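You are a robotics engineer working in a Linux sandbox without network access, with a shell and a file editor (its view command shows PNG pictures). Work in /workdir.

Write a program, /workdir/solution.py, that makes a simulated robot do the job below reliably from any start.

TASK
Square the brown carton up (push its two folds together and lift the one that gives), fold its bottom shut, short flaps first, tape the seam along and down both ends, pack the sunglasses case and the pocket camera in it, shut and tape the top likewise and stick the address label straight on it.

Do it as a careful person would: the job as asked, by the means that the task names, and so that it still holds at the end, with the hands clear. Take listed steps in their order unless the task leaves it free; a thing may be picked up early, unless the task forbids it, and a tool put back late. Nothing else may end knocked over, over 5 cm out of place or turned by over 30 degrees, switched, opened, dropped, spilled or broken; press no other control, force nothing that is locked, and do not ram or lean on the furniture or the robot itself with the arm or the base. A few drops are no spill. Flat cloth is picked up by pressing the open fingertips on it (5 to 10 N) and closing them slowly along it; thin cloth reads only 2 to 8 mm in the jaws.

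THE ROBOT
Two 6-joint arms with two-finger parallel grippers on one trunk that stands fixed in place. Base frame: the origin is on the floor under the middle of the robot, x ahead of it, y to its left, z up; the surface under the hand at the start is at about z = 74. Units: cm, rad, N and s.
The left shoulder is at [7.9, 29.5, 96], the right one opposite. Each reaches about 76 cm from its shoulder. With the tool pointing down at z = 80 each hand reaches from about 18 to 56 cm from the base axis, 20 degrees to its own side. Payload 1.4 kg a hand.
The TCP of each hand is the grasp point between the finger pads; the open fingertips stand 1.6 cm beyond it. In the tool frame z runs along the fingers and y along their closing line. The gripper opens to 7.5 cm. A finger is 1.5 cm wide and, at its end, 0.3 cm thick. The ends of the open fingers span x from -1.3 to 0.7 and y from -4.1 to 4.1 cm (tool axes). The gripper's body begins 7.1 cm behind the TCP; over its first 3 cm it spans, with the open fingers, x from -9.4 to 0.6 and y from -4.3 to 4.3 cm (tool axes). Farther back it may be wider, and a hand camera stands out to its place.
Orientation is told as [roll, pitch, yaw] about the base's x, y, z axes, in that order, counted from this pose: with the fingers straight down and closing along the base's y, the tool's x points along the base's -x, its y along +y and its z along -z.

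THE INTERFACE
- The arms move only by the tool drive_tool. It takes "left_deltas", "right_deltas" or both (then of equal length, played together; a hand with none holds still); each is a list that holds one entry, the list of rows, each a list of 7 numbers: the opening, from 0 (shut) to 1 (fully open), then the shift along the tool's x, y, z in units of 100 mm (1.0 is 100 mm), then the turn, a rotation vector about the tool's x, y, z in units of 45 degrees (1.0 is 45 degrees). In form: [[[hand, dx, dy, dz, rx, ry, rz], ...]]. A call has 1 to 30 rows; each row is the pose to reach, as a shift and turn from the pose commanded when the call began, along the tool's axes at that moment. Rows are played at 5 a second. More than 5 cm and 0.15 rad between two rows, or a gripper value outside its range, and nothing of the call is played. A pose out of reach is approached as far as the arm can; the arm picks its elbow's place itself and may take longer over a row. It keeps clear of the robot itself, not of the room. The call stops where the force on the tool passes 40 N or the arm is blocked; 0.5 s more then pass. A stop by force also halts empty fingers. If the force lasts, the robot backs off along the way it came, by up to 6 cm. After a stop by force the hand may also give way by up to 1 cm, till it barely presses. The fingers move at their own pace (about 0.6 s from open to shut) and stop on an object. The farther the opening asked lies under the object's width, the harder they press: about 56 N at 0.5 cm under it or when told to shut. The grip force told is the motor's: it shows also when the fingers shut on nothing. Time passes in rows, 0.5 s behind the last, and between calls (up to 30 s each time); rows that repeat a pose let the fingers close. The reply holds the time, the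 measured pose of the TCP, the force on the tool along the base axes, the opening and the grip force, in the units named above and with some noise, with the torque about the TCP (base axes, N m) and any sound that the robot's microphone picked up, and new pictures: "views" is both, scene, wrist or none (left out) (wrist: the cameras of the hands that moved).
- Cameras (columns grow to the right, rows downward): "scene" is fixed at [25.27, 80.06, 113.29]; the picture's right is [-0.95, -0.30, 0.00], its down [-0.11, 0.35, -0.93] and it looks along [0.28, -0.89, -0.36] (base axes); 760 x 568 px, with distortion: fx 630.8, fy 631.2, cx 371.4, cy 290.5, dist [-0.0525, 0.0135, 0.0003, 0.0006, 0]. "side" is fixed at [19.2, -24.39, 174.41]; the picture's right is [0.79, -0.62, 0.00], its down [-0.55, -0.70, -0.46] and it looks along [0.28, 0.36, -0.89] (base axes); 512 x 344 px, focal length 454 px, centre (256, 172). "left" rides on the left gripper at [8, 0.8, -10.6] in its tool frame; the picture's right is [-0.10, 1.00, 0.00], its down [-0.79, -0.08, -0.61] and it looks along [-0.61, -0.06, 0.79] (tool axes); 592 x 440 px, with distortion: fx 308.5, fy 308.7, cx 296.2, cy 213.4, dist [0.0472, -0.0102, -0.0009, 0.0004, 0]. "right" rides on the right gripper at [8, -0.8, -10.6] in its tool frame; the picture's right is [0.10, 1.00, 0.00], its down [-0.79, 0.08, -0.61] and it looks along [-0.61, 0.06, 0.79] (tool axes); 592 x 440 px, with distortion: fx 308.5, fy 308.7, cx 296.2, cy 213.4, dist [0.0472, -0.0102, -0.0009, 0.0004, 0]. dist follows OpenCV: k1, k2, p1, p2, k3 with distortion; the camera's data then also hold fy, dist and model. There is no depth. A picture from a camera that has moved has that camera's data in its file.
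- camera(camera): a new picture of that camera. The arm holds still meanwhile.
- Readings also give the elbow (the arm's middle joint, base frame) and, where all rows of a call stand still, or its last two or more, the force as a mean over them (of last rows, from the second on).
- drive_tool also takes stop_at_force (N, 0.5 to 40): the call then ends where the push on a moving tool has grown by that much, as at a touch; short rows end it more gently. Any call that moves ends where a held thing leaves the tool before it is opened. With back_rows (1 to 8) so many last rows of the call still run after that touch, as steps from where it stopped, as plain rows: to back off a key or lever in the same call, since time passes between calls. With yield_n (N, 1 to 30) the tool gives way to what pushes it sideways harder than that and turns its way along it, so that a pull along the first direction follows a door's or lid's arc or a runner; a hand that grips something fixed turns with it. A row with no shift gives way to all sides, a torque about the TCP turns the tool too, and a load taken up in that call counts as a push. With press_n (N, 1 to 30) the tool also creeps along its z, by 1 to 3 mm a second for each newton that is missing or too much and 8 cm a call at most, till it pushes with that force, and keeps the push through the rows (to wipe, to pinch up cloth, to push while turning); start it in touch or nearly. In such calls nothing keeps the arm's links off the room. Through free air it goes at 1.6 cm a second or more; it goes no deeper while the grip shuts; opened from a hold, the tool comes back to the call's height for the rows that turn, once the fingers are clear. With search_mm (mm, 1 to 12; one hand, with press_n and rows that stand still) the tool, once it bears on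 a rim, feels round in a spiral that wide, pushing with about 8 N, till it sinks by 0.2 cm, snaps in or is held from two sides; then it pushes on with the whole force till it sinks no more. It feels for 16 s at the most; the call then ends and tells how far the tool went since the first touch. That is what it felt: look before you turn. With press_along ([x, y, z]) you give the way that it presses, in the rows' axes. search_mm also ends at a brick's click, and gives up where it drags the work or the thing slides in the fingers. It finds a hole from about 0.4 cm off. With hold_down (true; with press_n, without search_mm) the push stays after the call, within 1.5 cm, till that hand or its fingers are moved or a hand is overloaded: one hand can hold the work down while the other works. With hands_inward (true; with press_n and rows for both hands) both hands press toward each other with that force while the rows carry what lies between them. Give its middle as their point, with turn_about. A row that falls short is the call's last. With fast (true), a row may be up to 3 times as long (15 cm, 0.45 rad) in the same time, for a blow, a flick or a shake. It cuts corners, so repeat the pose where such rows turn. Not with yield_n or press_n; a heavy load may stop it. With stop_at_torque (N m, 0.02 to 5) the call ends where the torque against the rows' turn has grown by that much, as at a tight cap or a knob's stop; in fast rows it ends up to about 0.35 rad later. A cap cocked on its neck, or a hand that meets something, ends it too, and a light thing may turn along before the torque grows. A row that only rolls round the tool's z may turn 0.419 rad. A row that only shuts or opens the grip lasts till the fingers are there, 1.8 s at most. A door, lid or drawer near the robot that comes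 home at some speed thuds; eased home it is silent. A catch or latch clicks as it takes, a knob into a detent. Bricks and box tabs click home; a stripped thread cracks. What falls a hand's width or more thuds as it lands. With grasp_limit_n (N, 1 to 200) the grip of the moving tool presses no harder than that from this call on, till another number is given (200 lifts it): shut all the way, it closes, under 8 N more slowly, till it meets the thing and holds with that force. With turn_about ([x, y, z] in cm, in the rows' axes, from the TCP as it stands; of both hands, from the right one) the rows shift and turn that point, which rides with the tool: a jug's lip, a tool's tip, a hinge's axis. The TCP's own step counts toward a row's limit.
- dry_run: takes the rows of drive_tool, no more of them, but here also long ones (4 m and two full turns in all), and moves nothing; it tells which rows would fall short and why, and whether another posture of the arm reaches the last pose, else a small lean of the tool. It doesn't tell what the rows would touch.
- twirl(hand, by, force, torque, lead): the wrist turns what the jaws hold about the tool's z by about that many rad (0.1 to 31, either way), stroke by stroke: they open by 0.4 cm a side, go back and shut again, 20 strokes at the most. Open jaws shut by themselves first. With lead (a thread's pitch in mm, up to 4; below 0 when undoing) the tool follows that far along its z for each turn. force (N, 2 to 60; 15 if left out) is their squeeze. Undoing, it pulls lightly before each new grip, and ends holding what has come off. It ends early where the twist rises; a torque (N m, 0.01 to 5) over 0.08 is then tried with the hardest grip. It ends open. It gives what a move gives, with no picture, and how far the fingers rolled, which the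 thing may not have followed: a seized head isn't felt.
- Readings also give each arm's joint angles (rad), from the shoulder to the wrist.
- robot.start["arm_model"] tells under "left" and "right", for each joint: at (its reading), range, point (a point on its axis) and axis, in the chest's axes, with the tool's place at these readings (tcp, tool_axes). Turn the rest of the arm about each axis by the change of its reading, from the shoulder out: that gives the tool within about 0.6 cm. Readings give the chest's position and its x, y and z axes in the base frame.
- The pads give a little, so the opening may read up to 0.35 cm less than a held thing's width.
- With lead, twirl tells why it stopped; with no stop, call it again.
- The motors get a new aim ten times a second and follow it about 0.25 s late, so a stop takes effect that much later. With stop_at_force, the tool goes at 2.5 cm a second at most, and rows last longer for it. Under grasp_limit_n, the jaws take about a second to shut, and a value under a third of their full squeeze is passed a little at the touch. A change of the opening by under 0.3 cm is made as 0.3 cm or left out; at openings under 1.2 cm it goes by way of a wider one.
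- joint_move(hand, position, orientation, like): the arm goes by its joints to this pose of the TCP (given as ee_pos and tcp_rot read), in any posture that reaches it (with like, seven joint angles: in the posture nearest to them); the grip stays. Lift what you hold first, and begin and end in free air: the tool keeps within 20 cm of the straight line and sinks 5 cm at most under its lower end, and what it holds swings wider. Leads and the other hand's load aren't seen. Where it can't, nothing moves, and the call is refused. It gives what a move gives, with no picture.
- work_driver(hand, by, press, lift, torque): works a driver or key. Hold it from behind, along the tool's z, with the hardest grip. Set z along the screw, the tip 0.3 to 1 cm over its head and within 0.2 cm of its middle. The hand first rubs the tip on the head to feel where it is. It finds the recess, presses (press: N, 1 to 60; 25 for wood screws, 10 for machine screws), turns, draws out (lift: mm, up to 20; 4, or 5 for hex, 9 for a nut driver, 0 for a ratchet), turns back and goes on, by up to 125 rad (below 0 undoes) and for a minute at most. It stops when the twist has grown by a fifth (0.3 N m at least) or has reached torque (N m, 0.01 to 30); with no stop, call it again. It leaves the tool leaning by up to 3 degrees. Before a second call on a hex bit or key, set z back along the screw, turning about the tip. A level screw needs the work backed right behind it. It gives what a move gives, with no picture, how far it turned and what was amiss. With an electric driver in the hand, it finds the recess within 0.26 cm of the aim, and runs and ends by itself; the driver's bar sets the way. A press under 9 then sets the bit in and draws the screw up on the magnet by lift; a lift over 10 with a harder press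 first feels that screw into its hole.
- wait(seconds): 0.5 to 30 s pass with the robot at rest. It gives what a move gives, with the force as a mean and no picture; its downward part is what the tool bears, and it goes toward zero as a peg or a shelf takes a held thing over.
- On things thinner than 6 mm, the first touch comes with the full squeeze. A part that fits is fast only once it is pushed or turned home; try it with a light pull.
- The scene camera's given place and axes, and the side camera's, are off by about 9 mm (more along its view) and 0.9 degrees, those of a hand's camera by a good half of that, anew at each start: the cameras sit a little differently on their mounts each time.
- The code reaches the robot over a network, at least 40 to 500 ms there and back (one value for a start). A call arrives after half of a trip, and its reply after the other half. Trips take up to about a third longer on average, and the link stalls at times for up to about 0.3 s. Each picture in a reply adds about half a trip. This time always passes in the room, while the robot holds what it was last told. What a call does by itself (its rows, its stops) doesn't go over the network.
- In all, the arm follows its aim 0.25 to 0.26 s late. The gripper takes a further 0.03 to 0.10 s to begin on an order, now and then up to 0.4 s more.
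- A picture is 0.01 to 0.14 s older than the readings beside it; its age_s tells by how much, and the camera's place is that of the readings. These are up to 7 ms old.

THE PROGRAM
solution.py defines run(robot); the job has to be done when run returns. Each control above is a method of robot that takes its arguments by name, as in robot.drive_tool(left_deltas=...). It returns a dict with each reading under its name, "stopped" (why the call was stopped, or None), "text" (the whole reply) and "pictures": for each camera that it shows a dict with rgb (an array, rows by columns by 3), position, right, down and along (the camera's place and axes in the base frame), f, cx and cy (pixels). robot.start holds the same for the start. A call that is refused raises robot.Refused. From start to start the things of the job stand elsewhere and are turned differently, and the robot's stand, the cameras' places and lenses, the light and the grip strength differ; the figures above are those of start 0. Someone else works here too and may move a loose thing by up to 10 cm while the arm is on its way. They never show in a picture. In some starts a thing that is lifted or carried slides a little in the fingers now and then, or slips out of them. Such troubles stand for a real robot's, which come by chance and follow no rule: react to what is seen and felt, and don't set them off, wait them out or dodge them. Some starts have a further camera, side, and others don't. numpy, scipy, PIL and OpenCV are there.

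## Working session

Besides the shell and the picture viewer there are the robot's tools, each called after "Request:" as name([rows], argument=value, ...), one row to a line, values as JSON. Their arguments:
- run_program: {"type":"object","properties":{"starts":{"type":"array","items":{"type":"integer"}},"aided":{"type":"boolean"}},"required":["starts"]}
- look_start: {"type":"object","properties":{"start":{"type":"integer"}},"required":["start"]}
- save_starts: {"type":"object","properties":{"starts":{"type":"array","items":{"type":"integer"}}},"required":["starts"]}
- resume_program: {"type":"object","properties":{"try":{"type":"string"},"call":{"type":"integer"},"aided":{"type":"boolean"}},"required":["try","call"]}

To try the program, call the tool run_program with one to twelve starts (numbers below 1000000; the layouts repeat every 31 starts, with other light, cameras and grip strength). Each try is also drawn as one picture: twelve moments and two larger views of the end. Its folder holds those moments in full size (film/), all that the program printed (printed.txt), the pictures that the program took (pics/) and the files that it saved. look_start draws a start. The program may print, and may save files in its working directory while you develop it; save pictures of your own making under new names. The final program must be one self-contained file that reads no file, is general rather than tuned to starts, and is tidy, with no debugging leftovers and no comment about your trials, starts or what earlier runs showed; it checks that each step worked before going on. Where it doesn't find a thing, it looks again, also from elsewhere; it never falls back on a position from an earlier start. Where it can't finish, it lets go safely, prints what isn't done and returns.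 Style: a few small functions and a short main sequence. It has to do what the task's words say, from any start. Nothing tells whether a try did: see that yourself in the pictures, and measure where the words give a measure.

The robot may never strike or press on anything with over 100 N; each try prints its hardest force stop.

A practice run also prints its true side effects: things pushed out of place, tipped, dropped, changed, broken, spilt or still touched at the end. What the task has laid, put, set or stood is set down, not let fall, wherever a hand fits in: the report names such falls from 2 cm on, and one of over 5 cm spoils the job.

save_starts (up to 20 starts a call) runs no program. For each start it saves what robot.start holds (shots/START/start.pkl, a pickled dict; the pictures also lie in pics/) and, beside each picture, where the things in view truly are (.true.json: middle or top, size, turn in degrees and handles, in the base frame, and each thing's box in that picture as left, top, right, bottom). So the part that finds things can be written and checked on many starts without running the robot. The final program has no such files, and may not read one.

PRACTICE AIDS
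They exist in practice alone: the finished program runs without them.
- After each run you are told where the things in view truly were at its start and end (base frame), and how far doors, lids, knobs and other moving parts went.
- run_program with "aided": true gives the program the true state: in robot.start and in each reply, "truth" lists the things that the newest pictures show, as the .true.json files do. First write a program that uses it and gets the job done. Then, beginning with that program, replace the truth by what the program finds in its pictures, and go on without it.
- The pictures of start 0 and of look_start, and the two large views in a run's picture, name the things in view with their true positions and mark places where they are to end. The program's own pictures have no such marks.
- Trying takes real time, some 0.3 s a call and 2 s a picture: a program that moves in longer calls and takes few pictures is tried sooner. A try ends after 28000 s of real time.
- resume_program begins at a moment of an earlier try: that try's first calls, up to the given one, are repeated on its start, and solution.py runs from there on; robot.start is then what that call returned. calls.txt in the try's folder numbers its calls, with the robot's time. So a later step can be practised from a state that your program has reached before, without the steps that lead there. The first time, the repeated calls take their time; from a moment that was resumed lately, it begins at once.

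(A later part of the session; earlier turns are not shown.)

```bash
cd /workdir && cat src/d_taping.py src/e_packing.py src/f_label.py
```

```text
# ---------------------------------------------------------------- the tape gun

GUN_AXES = DOWN @ turn(Z, 180)    # in the hand that tapes with it


def handle_grip(gun, lean=None):
    """The grip for taping, or with a lean the one turned the other way round, for shifting the gun."""
    R = gun.R @ (GUN_AXES if lean is None else tool(0, lean))
    return Way(gun.at(*HANDLE) + R @ FINGERTIP, R, 5.5)


def grip_gun(job, grip):
    hand = job.rig.left
    approach(job, {hand: grip.shifted(7 * Z)}, 98)
    hand.move(grip, step=2, hold=1)
    hand.set_jaws(0, grasp_limit_n=200)
    job.note("gun gripped")
    hand.work_with(load=GUN_WEIGHT, load_at=grip.R.T @ (job.gun.at(1.2) - grip.p) + FINGERTIP)
    job.gun = None


def release_gun(job, gun, grip):
    hand = job.rig.left
    hand.settle(grip.jaws(0).shifted(0.8 * Z))
    hand.work_with()
    hand.move(grip.jaws(0), step=1, hold=1)
    hand.set_jaws(5.5)
    hand.move(hand.way.shifted(7 * Z))
    job.gun = gun
    job.note("gun released")
    withdraw(job, hand)


def parking_place(job):
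    """Where the gun lies between uses: turned on its board so that the hand can take it for taping."""
    home = job.gun_home

    def place(angle, nearer):
        R = turn(Z, angle)
        return Frame(home.at(*ROLL - nearer * X) - R @ ROLL, R)
    options = [(angle, nearer) for angle in (-55, -62, -70) for nearer in (6, 9, 12, 3)]
    return place(*easiest(options, lambda *option: job.rig.left.ease([handle_grip(place(*option))], [DECK])))


def shift_gun(job, goal):
    hand, gun = job.rig.left, job.find_gun()
    lean, = easiest([(10,), (20,), (30,), (40,)], lambda lean: hand.ease([handle_grip(gun, lean), handle_grip(goal, lean)]))
    grip_gun(job, handle_grip(gun, lean))
    hand.move(*(handle_grip(place, lean).jaws(0).shifted(1.2 * Z) for place in (gun, goal)), step=2)
    release_gun(job, goal, handle_grip(goal, lean))


def gun_way(box, along, height, slope, push=ZERO):
    """The roller's middle over the seam, with the handle leading at a slope. Heights count from the shut flaps."""
    forward, up = vec(0, -cosd(slope), -sind(slope)), vec(0, -sind(slope), cosd(slope))
    R = box.R @ np.column_stack([forward, up, -X]) @ GUN_AXES
    return Way(box.at(0, along, height + 0.45), R, 0, box.R @ push)


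def roll(hand, box, along, height, slope, push=ZERO):
    """Move the roller, and tell how far along the seam and how high it has got."""
    hand.move(gun_way(box, along, height, slope, push), step=1.2, hold=1, steer=0.5)
    hand.rig.job.note("roll", along, height, slope, box.local(hand.p) - 0.45 * Z)
    return box.local(hand.p)[1:] - (0, 0.45)


def roll_up_wall(hand, box):
    """Start a strip on the near wall and carry it over the edge. Tells where on the top it has got to."""
    wall = -LONG / 2 - BOARD - ROLLER_RADIUS
    hand.move(gun_way(box, 0, 4, 60), gun_way(box, wall - 2.5, 3.5, 80), gun_way(box, wall - 2.5, -4.5, 80), hold=1, steer=0.8)
    for _ in range(2):
        wall, _ = roll(hand, box, wall, -4.5, 80, 4 * Y)
    for height, force in ((-2.5, 4), (-0.8, 3), (2, 0)):
        roll(hand, box, wall, height, 80, force * Y)
    roll(hand, box, wall + 2.2, 2, 77)
    return wall + 2.2


def roll_along_top(hand, box, start, slope):
    """Lay tape from a start until the roller drops over the far edge. Tells where that wall is."""
    _, top = roll(hand, box, start, ROLLER_RADIUS, slope, -6 * Z)
    for along in np.linspace(start, 7, int((7 - start) / 3) + 2)[1:]:
        _, last = roll(hand, box, along, top, np.interp(along, (start, 7), (slope, 40)), -6 * Z)
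    for along in range(8, 16):
        wall, height = roll(hand, box, along, top, 38, -6 * Z)
        if height < last - 0.6 or MOCK and along == 11:
            return wall, last - ROLLER_RADIUS
    raise Trouble("the tape gun did not find the carton's far edge")


def roll_down_and_cut(hand, box, wall, top):
    roll(hand, box, wall + 0.3, top - 1.2, 33)
    for down in (1.5, 3, 4.8):
        wall, _ = roll(hand, box, wall, top - down, 30, -4 * Y)
    hand.rig.heard = ""
    for slope in (40, 48, 54, 60, 66):
        roll(hand, box, wall, top - 4.8, slope, -4 * Y)
        if "snap" in hand.rig.heard:
            break
    hand.move(gun_way(box, wall + 2.5, top - 4, 45), gun_way(box, wall + 2.5, 4, 45), step=2)


def hold_flaps(job, box):
    """Press both long flaps shut at the near end, a finger on each."""
    hand = job.rig.right
    way = Way(box.at(0, -7, 0.45), box.R @ tool(90, 45), 5.6)
    approach(job, {hand: way.shifted(7 * Z)})
    for height, force in ((2.5, 8), (0.7, 13), (0.2, 18)):
        hand.move(way.shifted(height * Z).pushing(-force * Z), step=1.2, hold=1, steer=0.7)
    job.note("flaps held")


def hold_beside_seam(job, box):
    """Pin the carton to the table, out of the gun's way."""
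    hand = job.rig.right
    way = Way(box.at(5.7, 0, 0.45), box.R @ tool(135, 55, -75), 0)
    hand.move(hand.way.pushing(ZERO).shifted(4 * Z), step=2)
    hand.move(way.shifted(4 * Z), hold=1, steer=0.8)
    for force in (6, 16):
        hand.move(way.pushing(-force * Z), step=1.2, hold=1, steer=0.7)
    job.note("held beside")


def tape_seam(job):
    """Tack the flaps shut with half a strip, then lay one strip from wall to wall."""
    rig, hand = job.rig, job.rig.left
    box, gun = job.find_upright(), job.find_gun()
    grip = handle_grip(gun)
    grip_gun(job, grip)
    hand.move(grip.jaws(0).shifted(10 * Z), step=2)
    hand.work_with(GUN_AXES.T @ (ROLLER - HANDLE), hand.load, hand.load_at)
    ready = gun_way(box, 14, 7, 35)
    rig.travel({hand: ready.shifted(box.R @ vec(-8, 0, 0))})
    hold_flaps(job, box)
    hand.move(ready, gun_way(box, -1, 4, 45), hold=1, steer=0.8)
    hand.move(gun_way(box, -1, 2.5, 45), hold=1, steer=0.8)
    job.snap("right", "scene")
    roll_down_and_cut(hand, box, *roll_along_top(hand, box, -1, 45))
    hold_beside_seam(job, box)
    start = roll_up_wall(hand, box)
    job.snap("right", "scene")
    roll_down_and_cut(hand, box, *roll_along_top(hand, box, start, 75))
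    rig.right.move(rig.right.way.pushing(ZERO).shifted(4 * Z), step=2)
    withdraw(job, rig.right)
    hand.move(ready.shifted(box.R @ vec(-8, 0, 0)))
    hand.work_with(FINGERTIP, hand.load, hand.load_at)
    rig.travel({hand: grip.jaws(0).shifted(10 * Z)})
    job.flaps[:] = 90
    release_gun(job, gun, grip)


# ---------------------------------------------------------------- packing

PACKING_TILT = -13    # lifts the hand's camera clear of the short flap
GRIP_HEIGHT = {"case": 1.5, "camera": 0.9}    # of the fingertips over the item's underside


def item_grip(job, item, name):
    """The grip across an item that comes nearest to the hand's tilt in the carton."""
    def way(flip, lean, sideways):
        R = item.R @ turn(Y, sideways) @ tool(flip, lean)
        return Way(vec(*item.p[:2], TRAY_TOP + GRIP_HEIGHT[name] + abs(sideways) / 25) + abs(sideways) / 50 * R[:, 2], R, WIDE)

    def ease(*option):
        grip = way(*option)
        return min(job.rig.right.joints(grip.shifted(3 * Z))[1] / 3, clearance(job.rig.right.balls(grip), job.blocks(name)) / 0.3)
    options = itertools.product((90, -90), (PACKING_TILT, -5, 3, 11, 20), (0, -8, 8, -16, 16, -24, 24, -32, 32, -40, 40))
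    return way(*easiest(sorted(options, key=lambda option: 2 * option[1] + abs(option[2])), ease))


def in_carton(box, x, height, lean, grip=0.0, tilt=PACKING_TILT):
    """The fingertips over the carton's floor, with the wrist leaning back from the far wall."""
    return Way(box.at(x, 2, BOARD + height - HIGH), box.R @ turn(Y, -lean) @ tool(-90, tilt), grip)


def packing_spot(job):
    """The free place nearest to the work spot where the right hand fits down into the carton."""
    def ease(spot):
        if not job.is_free(spot, 4.5, 1.5):
            return -100
        box = spot.moved(z=HIGH + BOARD)
        ways = [in_carton(box, *way) for way in ((0.5, 1.5, 9), (0.5, 8, 8), (3.3, 1, 15), (5, 5.5, 18), (-1.2, 2.5, 6))]
        return min(job.rig.right.joints(way)[1] for way in ways) / 4
    shifts = sorted(itertools.product((0, -2, -4, -6), range(6, -12, -2), (35, 45)), key=lambda shift: norm(vec(*shift) / (1, 1, 4)))
    return easiest([(level(*job.spot.at(dx, dy), yaw),) for dx, dy, yaw in shifts], ease)[0]


def pack(job, name, x, lean):
    """Set an item down on the carton's floor. Tells where the carton is."""
    hand, box = job.rig.right, job.find_upright()
    grip = item_grip(job, job.find_loose(name), name)
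    approach(job, {hand: above(hand, grip, grip.p[2] + 7)}, 98)
    hand.move(grip.shifted(3 * Z), grip, step=2, hold=1)
    hand.set_jaws(0, grasp_limit_n=30)
    job.note("gripped", job.where(name))
    del job.loose[name]
    over = above(hand, in_carton(box, 0.5, 10, 8), TABLE + HIGH + FLAP + 6)
    hand.move(grip.jaws(0).shifted(3 * Z), above(hand, grip.jaws(0), over.p[2] + 1), step=2.5)
    job.rig.travel({hand: over})
    hand.settle(over)
    job.note("over")
    job.snap("right")
    height = GRIP_HEIGHT[name]
    for way in (above(hand, in_carton(box, 0.5, 10, 8), TABLE + HIGH + 4), in_carton(box, 0.7, 8, 8), in_carton(box, x, height + 4.4, lean), in_carton(box, x, height + 0.2, lean)):
        hand.move(way, step=1.5, hold=1, steer=0.3)
        job.note("down", job.where(name))
    hand.set_jaws(SIZES[name][0] + 0.7)
    job.note("released", job.where(name))
    hand.move(in_carton(box, x, 5.5, lean, None), step=2)
    return box


def leave_carton(job, box):
    hand = job.rig.right
    way = in_carton(box, 0.5, 8, 8, 2)
    hand.move(way, above(hand, way, TABLE + HIGH + 4), above(hand, way, TABLE + HIGH + FLAP + 3), step=2)
    withdraw(job, hand)


def pack_both(job):
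    """The case goes down in the middle and is slid to the near wall, the camera beside it."""
    hand = job.rig.right
    box = pack(job, "case", 0.5, 10)
    hand.move(*(in_carton(box, *way) for way in ((1.5, 5.5, 10), (4.8, 5.5, 20), (4.8, 2.5, 20), (-1.2, 2.5, 6), (-0.5, 5.5, 6))), step=1.2)
    job.note("slid", job.where("case"))
    leave_carton(job, box)
    leave_carton(job, pack(job, "camera", 3.3, 17))


# ---------------------------------------------------------------- the label

OFF_SEAM = 2.3
PINCHED_AT, BENDS_AT, SAG = -4.4, -1.9, 14    # along the label; degrees that it hangs beyond the jaws' slope


class Pinch(NamedTuple):
    """How the jaws hold the label's end: turned from end-on toward a side, and sloping along it and across it."""
    turned: float
    roll: float
    pitch: float
    twist: float

    def way(self, label):
        R = label.R @ turn(Y, self.pitch) @ tool(self.turned, 90 - self.twist, self.roll)
        return Way(label.at(PINCHED_AT, -2 * sind(self.turned), 0.1), R, 0)

    def hanging(self, way):
        """The label as it hangs from the jaws."""
        R = way.R @ tool(self.turned, 90, self.roll).T
        return Frame(way.p + R @ vec(BENDS_AT - PINCHED_AT, 2 * sind(self.turned), 0), R @ turn(Y, SAG)).moved(-BENDS_AT)

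    def resting_on(self, label):
        """The shut jaws, as high as their slope lifts the end of a label that lies flat."""
        way = self.way(label)
        held = self.hanging(way)
        return way.shifted((label.p[2] - min(held.at(BENDS_AT, y)[2] for y in (-LABEL_WIDTH / 2, LABEL_WIDTH / 2))) * Z)


def label_plan(job, label, box):
    """The hand and pinch that bend the label least and reach both feeder and carton, the goal, and the pinch there."""
    @functools.cache
    def laying(hand, turned, roll):
        def ease(goal, pinch):
            way = pinch.resting_on(goal)
            return min(hand.joints(way.shifted(8 * Z))[1] / 8, hand.ease([way], [(box.moved(z=-HIGH / 2 - 0.3), CARTON), DECK]) / 0.7)
        goals = [Frame(box.at(x, 0, 0.45), box.R @ turn(Z, -90 * hand.side)) for x in (OFF_SEAM, -OFF_SEAM)]
        options = [(goal, Pinch(turned, roll, pitch, twist)) for twist in (0, 10, 20, 30) for pitch in (25, 35, 15) for goal in goals]
        option = easiest(options, ease)
        return ease(*option), *option

    def ease(hand, pinch):
        way = pinch.way(label).jaws(2.5)
        reach = min(hand.joints(w)[1] for w in (way, way.shifted(-3 * way.R[:, 2]), way.shifted(3 * Z))) / 6
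        return min(reach, clearance(hand.balls(way), job.blocks("label") + [DECK]) / 0.1, laying(hand, *pinch[:2])[0]) if reach > 0 else reach - 10

    def awkwardness(option):
        hand, pinch = option
        return np.degrees(np.arccos(abs(pinch.way(label).R[2, 1]))) + abs(pinch.turned) / 2 + 20 * (hand.side > 0)
    pinches = itertools.product(range(-105, 106, 15), (-90, 90), (15, 25, 35), (0, 10, 20, 30))
    hand, pinch = easiest(sorted(itertools.product(job.rig.hands, itertools.starmap(Pinch, pinches)), key=awkwardness), ease)
    job.note("plan", hand.name, *pinch, round(ease(hand, pinch), 1), *laying(hand, *pinch[:2])[2][2:], round(box.local(laying(hand, *pinch[:2])[1].p)[0]), round(laying(hand, *pinch[:2])[1].yaw))
    return hand, pinch, *laying(hand, *pinch[:2])[1:]


def take_label(job, hand, pinch, label):
    way = pinch.way(label).jaws(2.5)
    before = way.shifted(-3 * way.R[:, 2])
    approach(job, {hand: before}, 96)
    hand.settle(before)
    job.snap(hand.name)
    hand.move(way, step=1, hold=1, steer=0.5)
    job.note("at label", job.lab())
    shut = pinch.resting_on(label)
    hand.move(shut.jaws(0), step=0.5, hold=4, grasp_limit_n=20)
    job.note("pinched", job.lab())
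    hand.move(shut.shifted(3 * Z), above(hand, shut, 99), step=1.5)
    job.note("lifted", job.lab())


def facing_way(hand, thing, clear_of):
    """A pose whose camera looks at a flat thing as squarely as the arm allows."""
    way = functools.partial(viewing_way, thing.p)

    def ease(*option):
        return min(hand.ease([way(*option)]), gap_between(hand.balls(way(*option)), clear_of) / 5, way(*option).p[2] - 96)
    options = itertools.product(range(0, 360, 20), (30, 42, 54), (36, 30))
    return way(*easiest(sorted(options, key=lambda option: tool(*option[:2])[:, 2] @ thing.R[:, 2]), ease))


def lay_label(job, hand, pinch, goal):
    """Line the hanging label up by the other hand's camera, set its far corner down, and lower the rest."""
    def low_corner(label):
        downhill = -np.copysign(1, label.R[2, 1]) * label.R[:, 1]
        return label.at(LABEL_LENGTH / 2) + LABEL_WIDTH / 2 * downhill, downhill
    hover = pinch.way(goal)
    hover = hover.shifted((goal.p[2] + 3 - low_corner(pinch.hanging(hover))[0][2]) * Z)
    job.rig.travel({hand: above(hand, hover, 99)})
    hand.settle(hover)
    job.rig.travel({hand.other: facing_way(hand.other, pinch.hanging(hover), hand.balls(hover))})
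    label = job.find_hanging_label(hand.other, pinch.hanging(hover))
    corner, downhill = low_corner(label)
    straighten = turn(Z, heading(goal.R[:, 1]) - heading(label.R[:, 1]))
    arm, downhill = straighten @ (hover.p - corner), straighten @ downhill
    pivot = goal.at(LABEL_LENGTH / 2) + LABEL_WIDTH / 2 * unit(downhill * (1, 1, 0))
    axis = straighten @ label.R[:, 1]
    slope = np.degrees(np.arctan2(arm @ np.cross(goal.R[:, 0], axis), -arm @ goal.R[:, 0]))
    ways = [Way(pivot + turn(axis, angle - slope) @ arm, straighten @ hover.R) for angle in np.linspace(slope, 7, 5)]
    job.note("hanging", job.lab(), heading(straighten[:, 0]), slope)
    hand.settle(ways[0].shifted(2 * Z))
    for way in ways:
        hand.move(way, step=1, hold=1, steer=0.5)
        job.note("lay", job.lab())


def dab(hand, way):
    hand.move(way.shifted(2 * Z), hold=1, steer=0.8)
    hand.move(way.pushing(-7 * Z), step=1, hold=3)


def press_label(job, holder, goal):
    """Pin the label's far end, take the jaws off it, and press it on all over."""
    hand, point = holder.other, goal.at(3.8) + 2 * holder.way.R[:, 2] @ goal.R[:, 1] * goal.R[:, 1]
    leaving = holder.way.shifted(-3 * unit(holder.way.R[:, 2] * (1, 1, 0))).jaws(1.2)

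    def ease(way):
        return min(gap_between(hand.balls(way), holder.balls(holder.way)) / 3, hand.ease([way, way.shifted(4 * Z)], [DECK]))
    outward = heading(point - shoulder(hand.side))
    way, = easiest([(Way(point, tool(outward + aside, lean), 0),) for lean in (20, 35, 50) for aside in (0, 30, -30, 60, -60)], ease)
    job.rig.travel({hand: above(hand, way.shifted(-8 * way.R[:, 2]), 96)})
    dab(hand, way)
    job.note("pressed", job.lab())
    holder.set_jaws(1.2)
    holder.move(leaving, step=0.7, hold=1)
    job.note("let go", job.lab())
    holder.move(above(holder, leaving.shifted(-3 * leaving.R[:, 2]), 97))
    job.rig.travel({holder: rest_way(holder, 15)})
    holder.aside = True
    for along, across in itertools.product((3.8, 0, -3.8), (-2.2, 2.2)):
        hand.move(hand.way.pushing(ZERO).shifted(2 * Z))
        dab(hand, way._replace(p=goal.at(along, across)))
    job.note("dabbed", job.lab())
    hand.move(hand.way.pushing(ZERO).shifted(2 * Z))
    withdraw(job, hand)


def stick_label(job):
    label, box = job.find_loose("label"), job.find_upright()
    hand, taking, goal, laying = label_plan(job, label, box)
    take_label(job, hand, taking, label)
    lay_label(job, hand, laying, goal)
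    press_label(job, hand, goal)
```

```bash
cd /workdir && cat dev/harness.py dev/x9.py dev/mk dev/mock dev/o dev/sv; ls dev; ls; cat dev/tr | head -40
```

```text
# ======== dev harness
import builtins, pickle, base64, traceback
np.set_printoptions(precision=1, suppress=True, linewidth=250)
RESUME = None
QUIET = ()
def print(*a, **k):
    s = ' '.join(' '.join(f'{x:.2f}'.rstrip('0').rstrip('.') if isinstance(x, float) else str(x) for x in a).split()).replace('[ ', '[')
    with open('out.txt', 'a') as f: builtins.print(s, file=f)
def enc(o):
    if isinstance(o, tuple) and hasattr(o, '_fields'): return ('@', type(o).__name__, [enc(x) for x in o])
    if isinstance(o, dict): return {k: enc(v) for k, v in o.items()}
    if isinstance(o, (list, tuple)): return type(o)(enc(x) for x in o)
    return o
def dec(o):
    if isinstance(o, tuple) and len(o) == 3 and isinstance(o[0], str) and o[0] == '@': return globals()[o[1]](*[dec(x) for x in o[2]])
    if isinstance(o, dict): return {k: dec(v) for k, v in o.items()}
    if isinstance(o, (list, tuple)): return type(o)(dec(x) for x in o)
    return o
_call = Rig.call
def call(self, name, **kw):
    r = _call(self, name, **kw); self.n += 1
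    self.T.update({t['name']: t for t in r.get('truth') or []}); self.fresh = {t['name'] for t in r.get('truth') or []}
    if r.get('stopped') or 'out of reach' in r['text']: print(f'[{self.n}] STOP', r.get('stopped'), [l[:150] for l in r['text'].split('\n') if 'out of reach' in l])
    if r.get('heard') and r['heard'] != 'rip': print(f'[{self.n}] heard', r['heard'])
    if 'left_ee_pos' in r: self.last = r
    if not MOCK:
        with open('replies.pkl', 'ab') as f: pickle.dump((self.n, {k: v for k, v in r.items() if k != 'pictures'}), f)
        job = self.job
        with open('state.pkl', 'ab') as f: pickle.dump((self.n, enc(dict(T=self.T, hands=[{k: v for k, v in vars(h).items() if k != 'rig'} for h in self.hands], job={k: v for k, v in vars(job).items() if k not in ('rig', 'pictures')}))), f)
    return r
Rig.call = call; Rig.n = 0; Rig.last = {}; Rig.fresh = (); Rig.T = {}; MOCK = False
def brief(T):
    c = T.get('brown carton'); o = []
    if c: o.append(f"C{c['centre']}y{c['yaw']:.0f}t{c['tilt']}".replace(' ', ''))
    for n, t in sorted(T.items()):
        if 'now' in t and abs(t['now']) > 0.5 and n.split()[2:] not in (['back', 'wall'], ['right', 'wall']): o.append(''.join(w[0] for w in n.split()[2:]) + f"={t['now']:.0f}")
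    return ' '.join(o)
def note(self, tag, *a):
    g = self.rig
    if MOCK or tag in QUIET: return
    if tag == 'roll': return print(f'[{g.n}]', *a, gunerr(g), brief(g.T).split()[0], 'RIP' * ('rip' in (g.last.get('heard') or '')))
    print(f'[{g.n}]', tag, *a, *[f"{h.name[0].upper()}{h.p}e{h.way.p - h.p}" + (f'w{h.opening}' if h.way.grip == 0 and h.opening > 0.05 else '') for h in g.hands if not (resting(h) or h.aside)], gunerr(g), brief(g.T), 'RIP' * ('rip' in (g.last.get('heard') or '')))
def gunerr(g):
    h = g.left
    if norm(h.point) < 10 or 'blue tape gun' not in g.fresh: return ''
    return f"g{np.array(g.T['blue tape gun']['centre']) - (h.p - h.R @ GUN_AXES @ ROLLER)}"
def wall(T, k): return np.array(T['brown carton' + k]['centre'])
NAMES = {'case': 'sunglasses case', 'camera': 'pocket camera', 'label': 'address label', 'tape gun': 'blue tape gun'}
def true_frame(T, what):
    if what in NAMES: t = T[NAMES[what]]; return level(*t['centre'], t['yaw'] + 90 * (what != 'tape gun'))
    if what == 'tray': return true_frame(T, 'case').moved(4.5)
    if what == 'lying carton': t = T['brown carton']; return level(*t['centre'], t['yaw'] + 90)
    if abs(wall(T, '')[2] - wall(T, ' back wall')[2]) > 7: return level(*(wall(T, '') + wall(T, ' back wall')) / 2, wrap(T['brown carton']['yaw'] + 90, 180))
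    a, b = wall(T, ' left wall'), wall(T, ' right wall'); return level(*(a + b) / 2, wrap(heading(a - b) - 90, 180))
class TrueJob(Job):
    note = note
    def __init__(s, robot):
        pic = dict(position=[0, 0, 0], right=X, down=Y, along=Z)
        fake = type('F', (), dict(start=dict(pictures=dict(left=pic, right=pic), **{n + k: v for n in ('left', 'right') for k, v in (('_ee_pos', [30, 0, 100]), ('_tcp_rot', [0, 0, 0]), ('_gripper_width', 7.5))})))
        Job.__init__(s, fake if RESUME else robot); s.rig.robot = robot; s.rig.job = s; s.rig.T = {t['name']: t for t in robot.start.get('truth') or []}; s.gauge = ZERO; s.done = 0
        if RESUME:
            s.rig.n, st = pickle.loads(base64.b64decode(RESUME)); st = dec(st); s.rig.T = {**st['T'], **s.rig.T}; vars(s).update(st['job'])
            for h, d in zip(s.rig.hands, st['hands']): vars(h).update(d)
    def seen(s, what, frame, numbers, share, views, model):
        try:
            t = true_frame(s.rig.T, what)
            if what == 'lying carton' and not s.gauge.any(): s.gauge = frame.p - t.p
            err = f'err{(frame.p - t.p - s.gauge)[:2]}{wrap(frame.yaw - t.yaw, 180):.0f}'
        except KeyError: err = ''
        if 'seen' not in QUIET or share < 0.6: print(f'[{s.rig.n}] seen', what, frame.p[:2], round(frame.yaw), np.round(numbers) if len(numbers) else '', f'q{share * 100:.0f}', err)
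        ims = []
        for v in views:
            P = model(frame, *numbers); E = v.edges(P, 3); im = v.rgb.copy()
            for p, w in zip(v.project(E.mix @ corners_of(P)), E.weight): cv2.circle(im, tuple(np.int32(np.clip(p, -999, 999) * 16).tolist()), 22, (0, 255, 0) if w > 0 else (255, 0, 0), -1, cv2.LINE_AA, 4)
            ims.append(im)
        cv2.imwrite(f'seen_{s.rig.n:03}.jpg', np.hstack(ims)[:, :, ::-1])
    def where(s, name): return s.rig.T.get(NAMES[name], {}).get('centre', '')
    def lab(s):
        t = s.rig.T.get('address label'); return f"{t['centre']} y{t['yaw']} t{t['tilt']} {t.get('foot_top_z')}" if t else ''
    def snap(s, *names):
        for c in names: s.rig.call('camera', camera=c)
def run(robot):
    job = TrueJob(robot)
    try: experiment(job)
    except Exception: print(' | '.join(traceback.format_exc().split('\n')[-7:][::-1]))
def step(job, f, *a):
    f(job, *a); job.note('== ' + f.__name__)
STEPS = [(survey,), (square_up,), (stand_up, 'job.spot', 'FLAP'), (fold_short_flaps,), (drag_to, 'job.tape_spot'), (fold_long_flaps,), (shift_gun, 'parking_place(job)'), (tape_seam,),
         (turn_back,), (lay_on_side,), (stand_up, 'job.spot', '0.5'), (drag_to, 'packing_spot(job)'), (pack_both,), (drag_to, 'job.spot', '3'), (fold_short_flaps,),
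         (drag_to, 'job.tape_spot'), (fold_long_flaps,), (tape_seam,), (shift_gun, 'job.gun_home'), (stick_label,)]
def experiment(job):
    while job.done < (UNTIL or len(STEPS)):
        f, *a = STEPS[job.done]; job.done += 1
        step(job, f, *[eval(x, globals(), dict(job=job)) for x in a])
    job.snap('left', 'right')
#!/usr/bin/env python3
# mk exp.py [run_prefix call]  -> solution.py (dev build)
import sys,glob,pickle,base64
s=''.join(open(f).read() for f in sorted(glob.glob('/workdir/src/*.py')))+open('/workdir/dev/harness.py').read()
if len(sys.argv)>2:
    f=open(sorted(glob.glob(f'/workdir/runs/{sys.argv[2]}*'))[-1]+'/state.pkl','rb')
    while True:
        st=pickle.load(f)
        if st[0]==int(sys.argv[3]): break
    s=s.replace('RESUME = None','RESUME = '+repr(base64.b64encode(pickle.dumps(st)).decode()))
import os
s=s.replace('QUIET = ()','QUIET = '+repr(tuple(os.environ.get('Q','').split(',')))+'; UNTIL = '+os.environ.get('U','0'))
compile(s,'s','exec')
open('/workdir/solution.py','w').write(s+open('/workdir/dev/'+sys.argv[1]).read())
#!/usr/bin/env python3
# mock [layouts]: plays solution.py on an ideal robot; reports the worst reach margin and gaps per step
import sys,os,pickle,builtins,glob,json,inspect
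import numpy as np
sys.path.insert(0,'/workdir/dev'); import col
os.makedirs('/workdir/tmp/dry',exist_ok=True); os.chdir('/workdir/tmp/dry')
M={}; exec(compile(open('/workdir/solution.py').read(),'sol','exec'),M); M['MOCK']=True; M['RESUME']=None; M['print']=lambda *a,**k: print(*a) if 'Traceback' in str(a[0]) or 'File' in str(a[0]) else None
Z=M['Z']; vec=M['vec']; Frame=M['Frame']
class Mock:
    def __init__(s,n):
        s.start=pickle.load(open(f'/workdir/shots/{n}/start.pkl','rb')); S=col.scene(n); T=S['T']
        if 'blue tape gun' not in T:
            p=S['c']+S['Q']@[0,10,0]; T['blue tape gun']={'name':'blue tape gun','centre':[S['c'][0]+3,p[1]+abs(S['Q'][1,0])*12+11,78.1],'yaw':0}
        s.n=n; s.start['truth']=list(T.values()); s.r={k:v for k,v in s.start.items() if k!='truth'}; s.worst={}; s.S=S; s.calls=0; s.pushed={}; s.rows=0
        s.c={h:(np.array(s.r[h+'_ee_pos']),col.rpy2R(s.r[h+'_tcp_rot']),7.5) for h in col.HANDS}
    def low(s,kind,v,lim):
        if v<lim:
            st=[f for f in inspect.stack(0) if f.filename=='sol' and 'job' in f.frame.f_locals and f.function not in('call','approach','withdraw','step','run','experiment')]
            k=(st[0].function if st else '-',kind); 
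            if v<s.worst.get(k,(99,))[0]: s.worst[k]=(round(float(v),1),st[0].lineno if st else 0)
    def drive_tool(s,**kw):
        s.calls+=1; job=inspect.stack(0)[2].frame.f_locals['self'].job; rig=job.rig
        rows={h:kw[h+'_deltas'][0] for h in col.HANDS if h+'_deltas' in kw}; c0=dict(s.c); n=len(next(iter(rows.values()))); s.rows+=n+3
        for i in range(n):
            for h,rr in rows.items():
                p0,R0,_=c0[h]; s.c[h]=(p0+R0@np.array(rr[i][1:4])*10,R0@M['matrix'](np.array(rr[i][4:])*np.pi/4),round(rr[i][0]*7.5))
            if i%2 and i<n-1: continue
            A={}
            for h,H in zip(col.HANDS,rig.hands):
                A[h],m=col.arm(h,*s.c[h])
                if h in rows:
                    s.low(h[0]+'.reach',M['arm_joints'](H.side,*s.c[h][:2])[1],3)
                    N=A[h][np.linalg.norm(A[h][:,:3]-s.c[h][0],axis=1)<26]; s.low(h[0]+'.deck',M['clearance'](N,[M['DECK']]),0.5)
                    if not H.way.push.any() and not s.pushed.get(h):
                        B=A[h]
                        if h=='left' and np.linalg.norm(H.point)>10: B=np.vstack([B,col.put(col.GUN,s.c[h][0]+s.c[h][1]@H.point,s.c[h][1]@M['GUN_AXES'])]); A[h]=B
                        B=B[np.linalg.norm(B[:,:3]-s.c[h][0],axis=1)>(3+s.c[h][2]/3 if 'grasp_limit_n' not in kw else 9)]
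                        if job.leaflet: s.low(h[0]+'.things',M['clearance'](B,job.blocks()),0)
                        N=B[np.linalg.norm(B[:,:3]-s.c[h][0],axis=1)<26]
                        s.low(h[0]+'.table',(B[:,2]-B[:,3]).min()-74,0.5)
                        s.low(h[0]+'.leaflet',M['clearance'](N,[(Frame(vec(max(62,s.S['c'][0]+17)+6.3,s.S['c'][1]-7,87),M['turn'](M['Y'],25)),vec(0.3,24,15))]),0.5)
            if len(rows)==2 or not any(H.way.push.any() for H in rig.hands) or 1:
                if not all(H.way.push.any() for H in rig.hands): s.low('arms',col.gap(A['left'],A['right']),1)
        for h,H in zip(col.HANDS,rig.hands):
            s.pushed[h]=H.way.push.any(); s.r[h+'_ee_pos']=list(H.way.p-H.way.R@H.point); s.r[h+'_tcp_rot']=list(col.R2rpy(H.way.R)); s.r[h+'_gripper_width']=H.way.grip
        s.r.update(stopped=None,text='',pictures={}); return dict(s.r)
    def wait(s,**kw): return dict(s.r,stopped=None,text='')
    def camera(s,camera): return dict(stopped=None,text='',pictures={camera:None})
EDGES=[29.3, 24, 22, 24, 29.3, 26, 28, 30, 35, 28, 34.3, 29.3, 28.3, 30, 29.3, 24, 27, 29, 29.5, 22, 26, 29.8, 18, 30.5, 23, 23, 19.5, 26, 26, 18, 30]
def find(job,what,model,guess,hands,*a,**k):
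    T=job.rig.T; lv=M['level']
    if job.leaflet is None: t=M['true_frame'](T,what); guess=lv(*t.p[:2],guess.p[2],t.yaw)
    if len(hands)==1:
        h,w=M['next_viewpoint'](job,hands,guess.p,[]); job.rig.travel({h:w,h.other:M['rest_way'](h.other,15)})
    job.rig.travel({h:M['rest_way'](h) for h in job.rig.hands})
    return guess,k.get('shapes',[()])[-1]
def know(job):
    S=job.rig.robot.S; job.carton=M['level'](*S['c'][:2],74,S['yaw']); job.rig.travel({h:M['above'](h,h.way,103) for h in job.rig.hands}); return job.rig.robot.n
M['Job'].find=find; M['get_to_know_arms']=know; M['table_edge']=EDGES.__getitem__; M['Job'].find_hanging_label=lambda job,hand,guess:guess
def note(job,tag,*a):
    if tag in os.environ.get('TAGS','').split(): print(job.rig.robot.n,tag,*[round(float(x),1) if isinstance(x,float) else x for x in a])
M['TrueJob'].note=note
W={}
M["Rig"].T0=1
def one(n):
    m=Mock(n); M['run'](m); return n,m.worst,m.calls,m.rows
import multiprocessing as mp
for n,w,calls,rows in mp.Pool(os.cpu_count()).map(one,[int(a) for a in sys.argv[1:]] or range(31)):
    for k,v in w.items(): W.setdefault(k,[]).append((v[0],n,v[1]))
print('calls',calls,'seconds',rows/5)
for k,v in W.items(): v.sort(); print(*k,len(v),' '.join(f'{n}:{x}@{l}' for x,n,l in v[:5]))
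#!/bin/bash
# o [width] [run prefix] [grep pattern]
n=${2:-$(ls /workdir/runs | tail -1 | cut -c1-3)}
for d in /workdir/runs/$n*; do echo "# $(basename $d)"; grep -E "${3:-.}" $d/out.txt | sed 's/ bbf=90//; s/ fbf=90//; s/ lbf=90//; s/ rbf=90//; s/ lw=90//' | cut -c1-${1:-220}; done
#!/usr/bin/env python3
# sv scale run:n run:n ... -> tmp/m.png (views of seen_n.jpg, upper 340 rows)
import sys,glob,cv2,numpy as np
ims=[]
for a in sys.argv[2:]:
    r,n=a.split(':'); im=cv2.imread(sorted(glob.glob(f'/workdir/runs/{r}*'))[-1]+f'/seen_{int(n):03}.jpg'); ims+=[im[:340,k:k+592] for k in range(0,im.shape[1],592)]
c=3 if len(ims)!=4 and len(ims)<10 else 4 if len(ims)>4 else 2; ims+=[ims[0]*0]*(-len(ims)%c); s=float(sys.argv[1])
cv2.imwrite('/workdir/tmp/m.png',cv2.resize(np.vstack([np.hstack(ims[i:i+c]) for i in range(0,len(ims),c)]),None,fx=s,fy=s,interpolation=cv2.INTER_AREA))
c1.py
c10.py
c2.py
c3.py
c4.py
c5.py
c6.py
c7.py
c8.py
c9.py
col.py
dry
e1.py
e2.py
e3.py
e4.py
e5.py
e6.py
e7.py
e8.py
f1.py
f2.py
f3.py
f4.py
f5.py
f6.py
f7.py
harness.py
kin.py
lib0.py
m.py
mk
mock
mont.py
o
oldharness.py
out.txt
p.py
reach.py
rp
sv
t1.py
t2.py
t3.py
t4.py
t5.py
t6.py
t7.py
tr
viz.py
x1.py
x10.py
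x2.py
x3.py
x4.py
x5.py
x6.py
x7.py
x8.py
x9.py
__pycache__
dev
out.txt
pics
runs
shots
solution.py
src
start0
tmp
#!/usr/bin/env python3
# tr run n0 n1 : per-call readings and carton truth
import sys,glob,pickle,numpy as np
np.set_printoptions(precision=1,suppress=True)
run=sorted(glob.glob('/workdir/runs/'+sys.argv[1]+'*'))[-1]; f=open(run+'/replies.pkl','rb'); T={}
while True:
    try: n,r=pickle.load(f)
    except EOFError: break
    T.update({t['name']:t for t in r.get('truth') or []})
    if int(sys.argv[2])<=n<=int(sys.argv[3]) and 'left_ee_pos' in r:
        c=T.get('brown carton',{}); o=[''.join(w[0] for w in k.split()[2:])+f"={t['now']:.0f}" for k,t in sorted(T.items()) if 'now' in t and abs(t['now'])>.5 and k.split()[2:] not in (['back','wall'],['right','wall'])]
        print(n,f"t{r['clock']:.0f}",*[f"{h[0].upper()}{np.array(r[h+'_ee_pos'])}F{np.array(r[h+'_contact_force']).round().astype(int)}w{r[h+'_gripper_width']:.1f}" for h in ('left','right')],c.get('centre'),c.get('yaw'),c.get('tilt'),*o,*[(T[k]['centre'],T[k]['yaw'],T[k].get('tilt')) for k in sys.argv[4:]],r.get('heard') or '',(r.get('stopped') or '')[:70])
```

```bash
cd /workdir; ls runs | tail -5; ls runs/065_start29 runs/065_start29/pics | head -30
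```

```text
063_start3
064_start14
064_start29
065_start14
065_start29
runs/065_start29:
calls.txt
film.png
out.txt
printed.txt
replies.pkl
seen_062.jpg
seen_066.jpg
seen_070.jpg
seen_081.jpg
seen_110.jpg
seen_113.jpg
seen_127.jpg
seen_140.jpg
seen_153.jpg
seen_174.jpg
seen_186.jpg
seen_189.jpg
seen_192.jpg
seen_214.jpg
seen_229.jpg
seen_232.jpg
seen_235.jpg
seen_238.jpg
seen_241.jpg
seen_245.jpg
seen_248.jpg
seen_251.jpg
seen_254.jpg
solution.pyls: cannot access 'runs/065_start29/pics': No such file or directory
```

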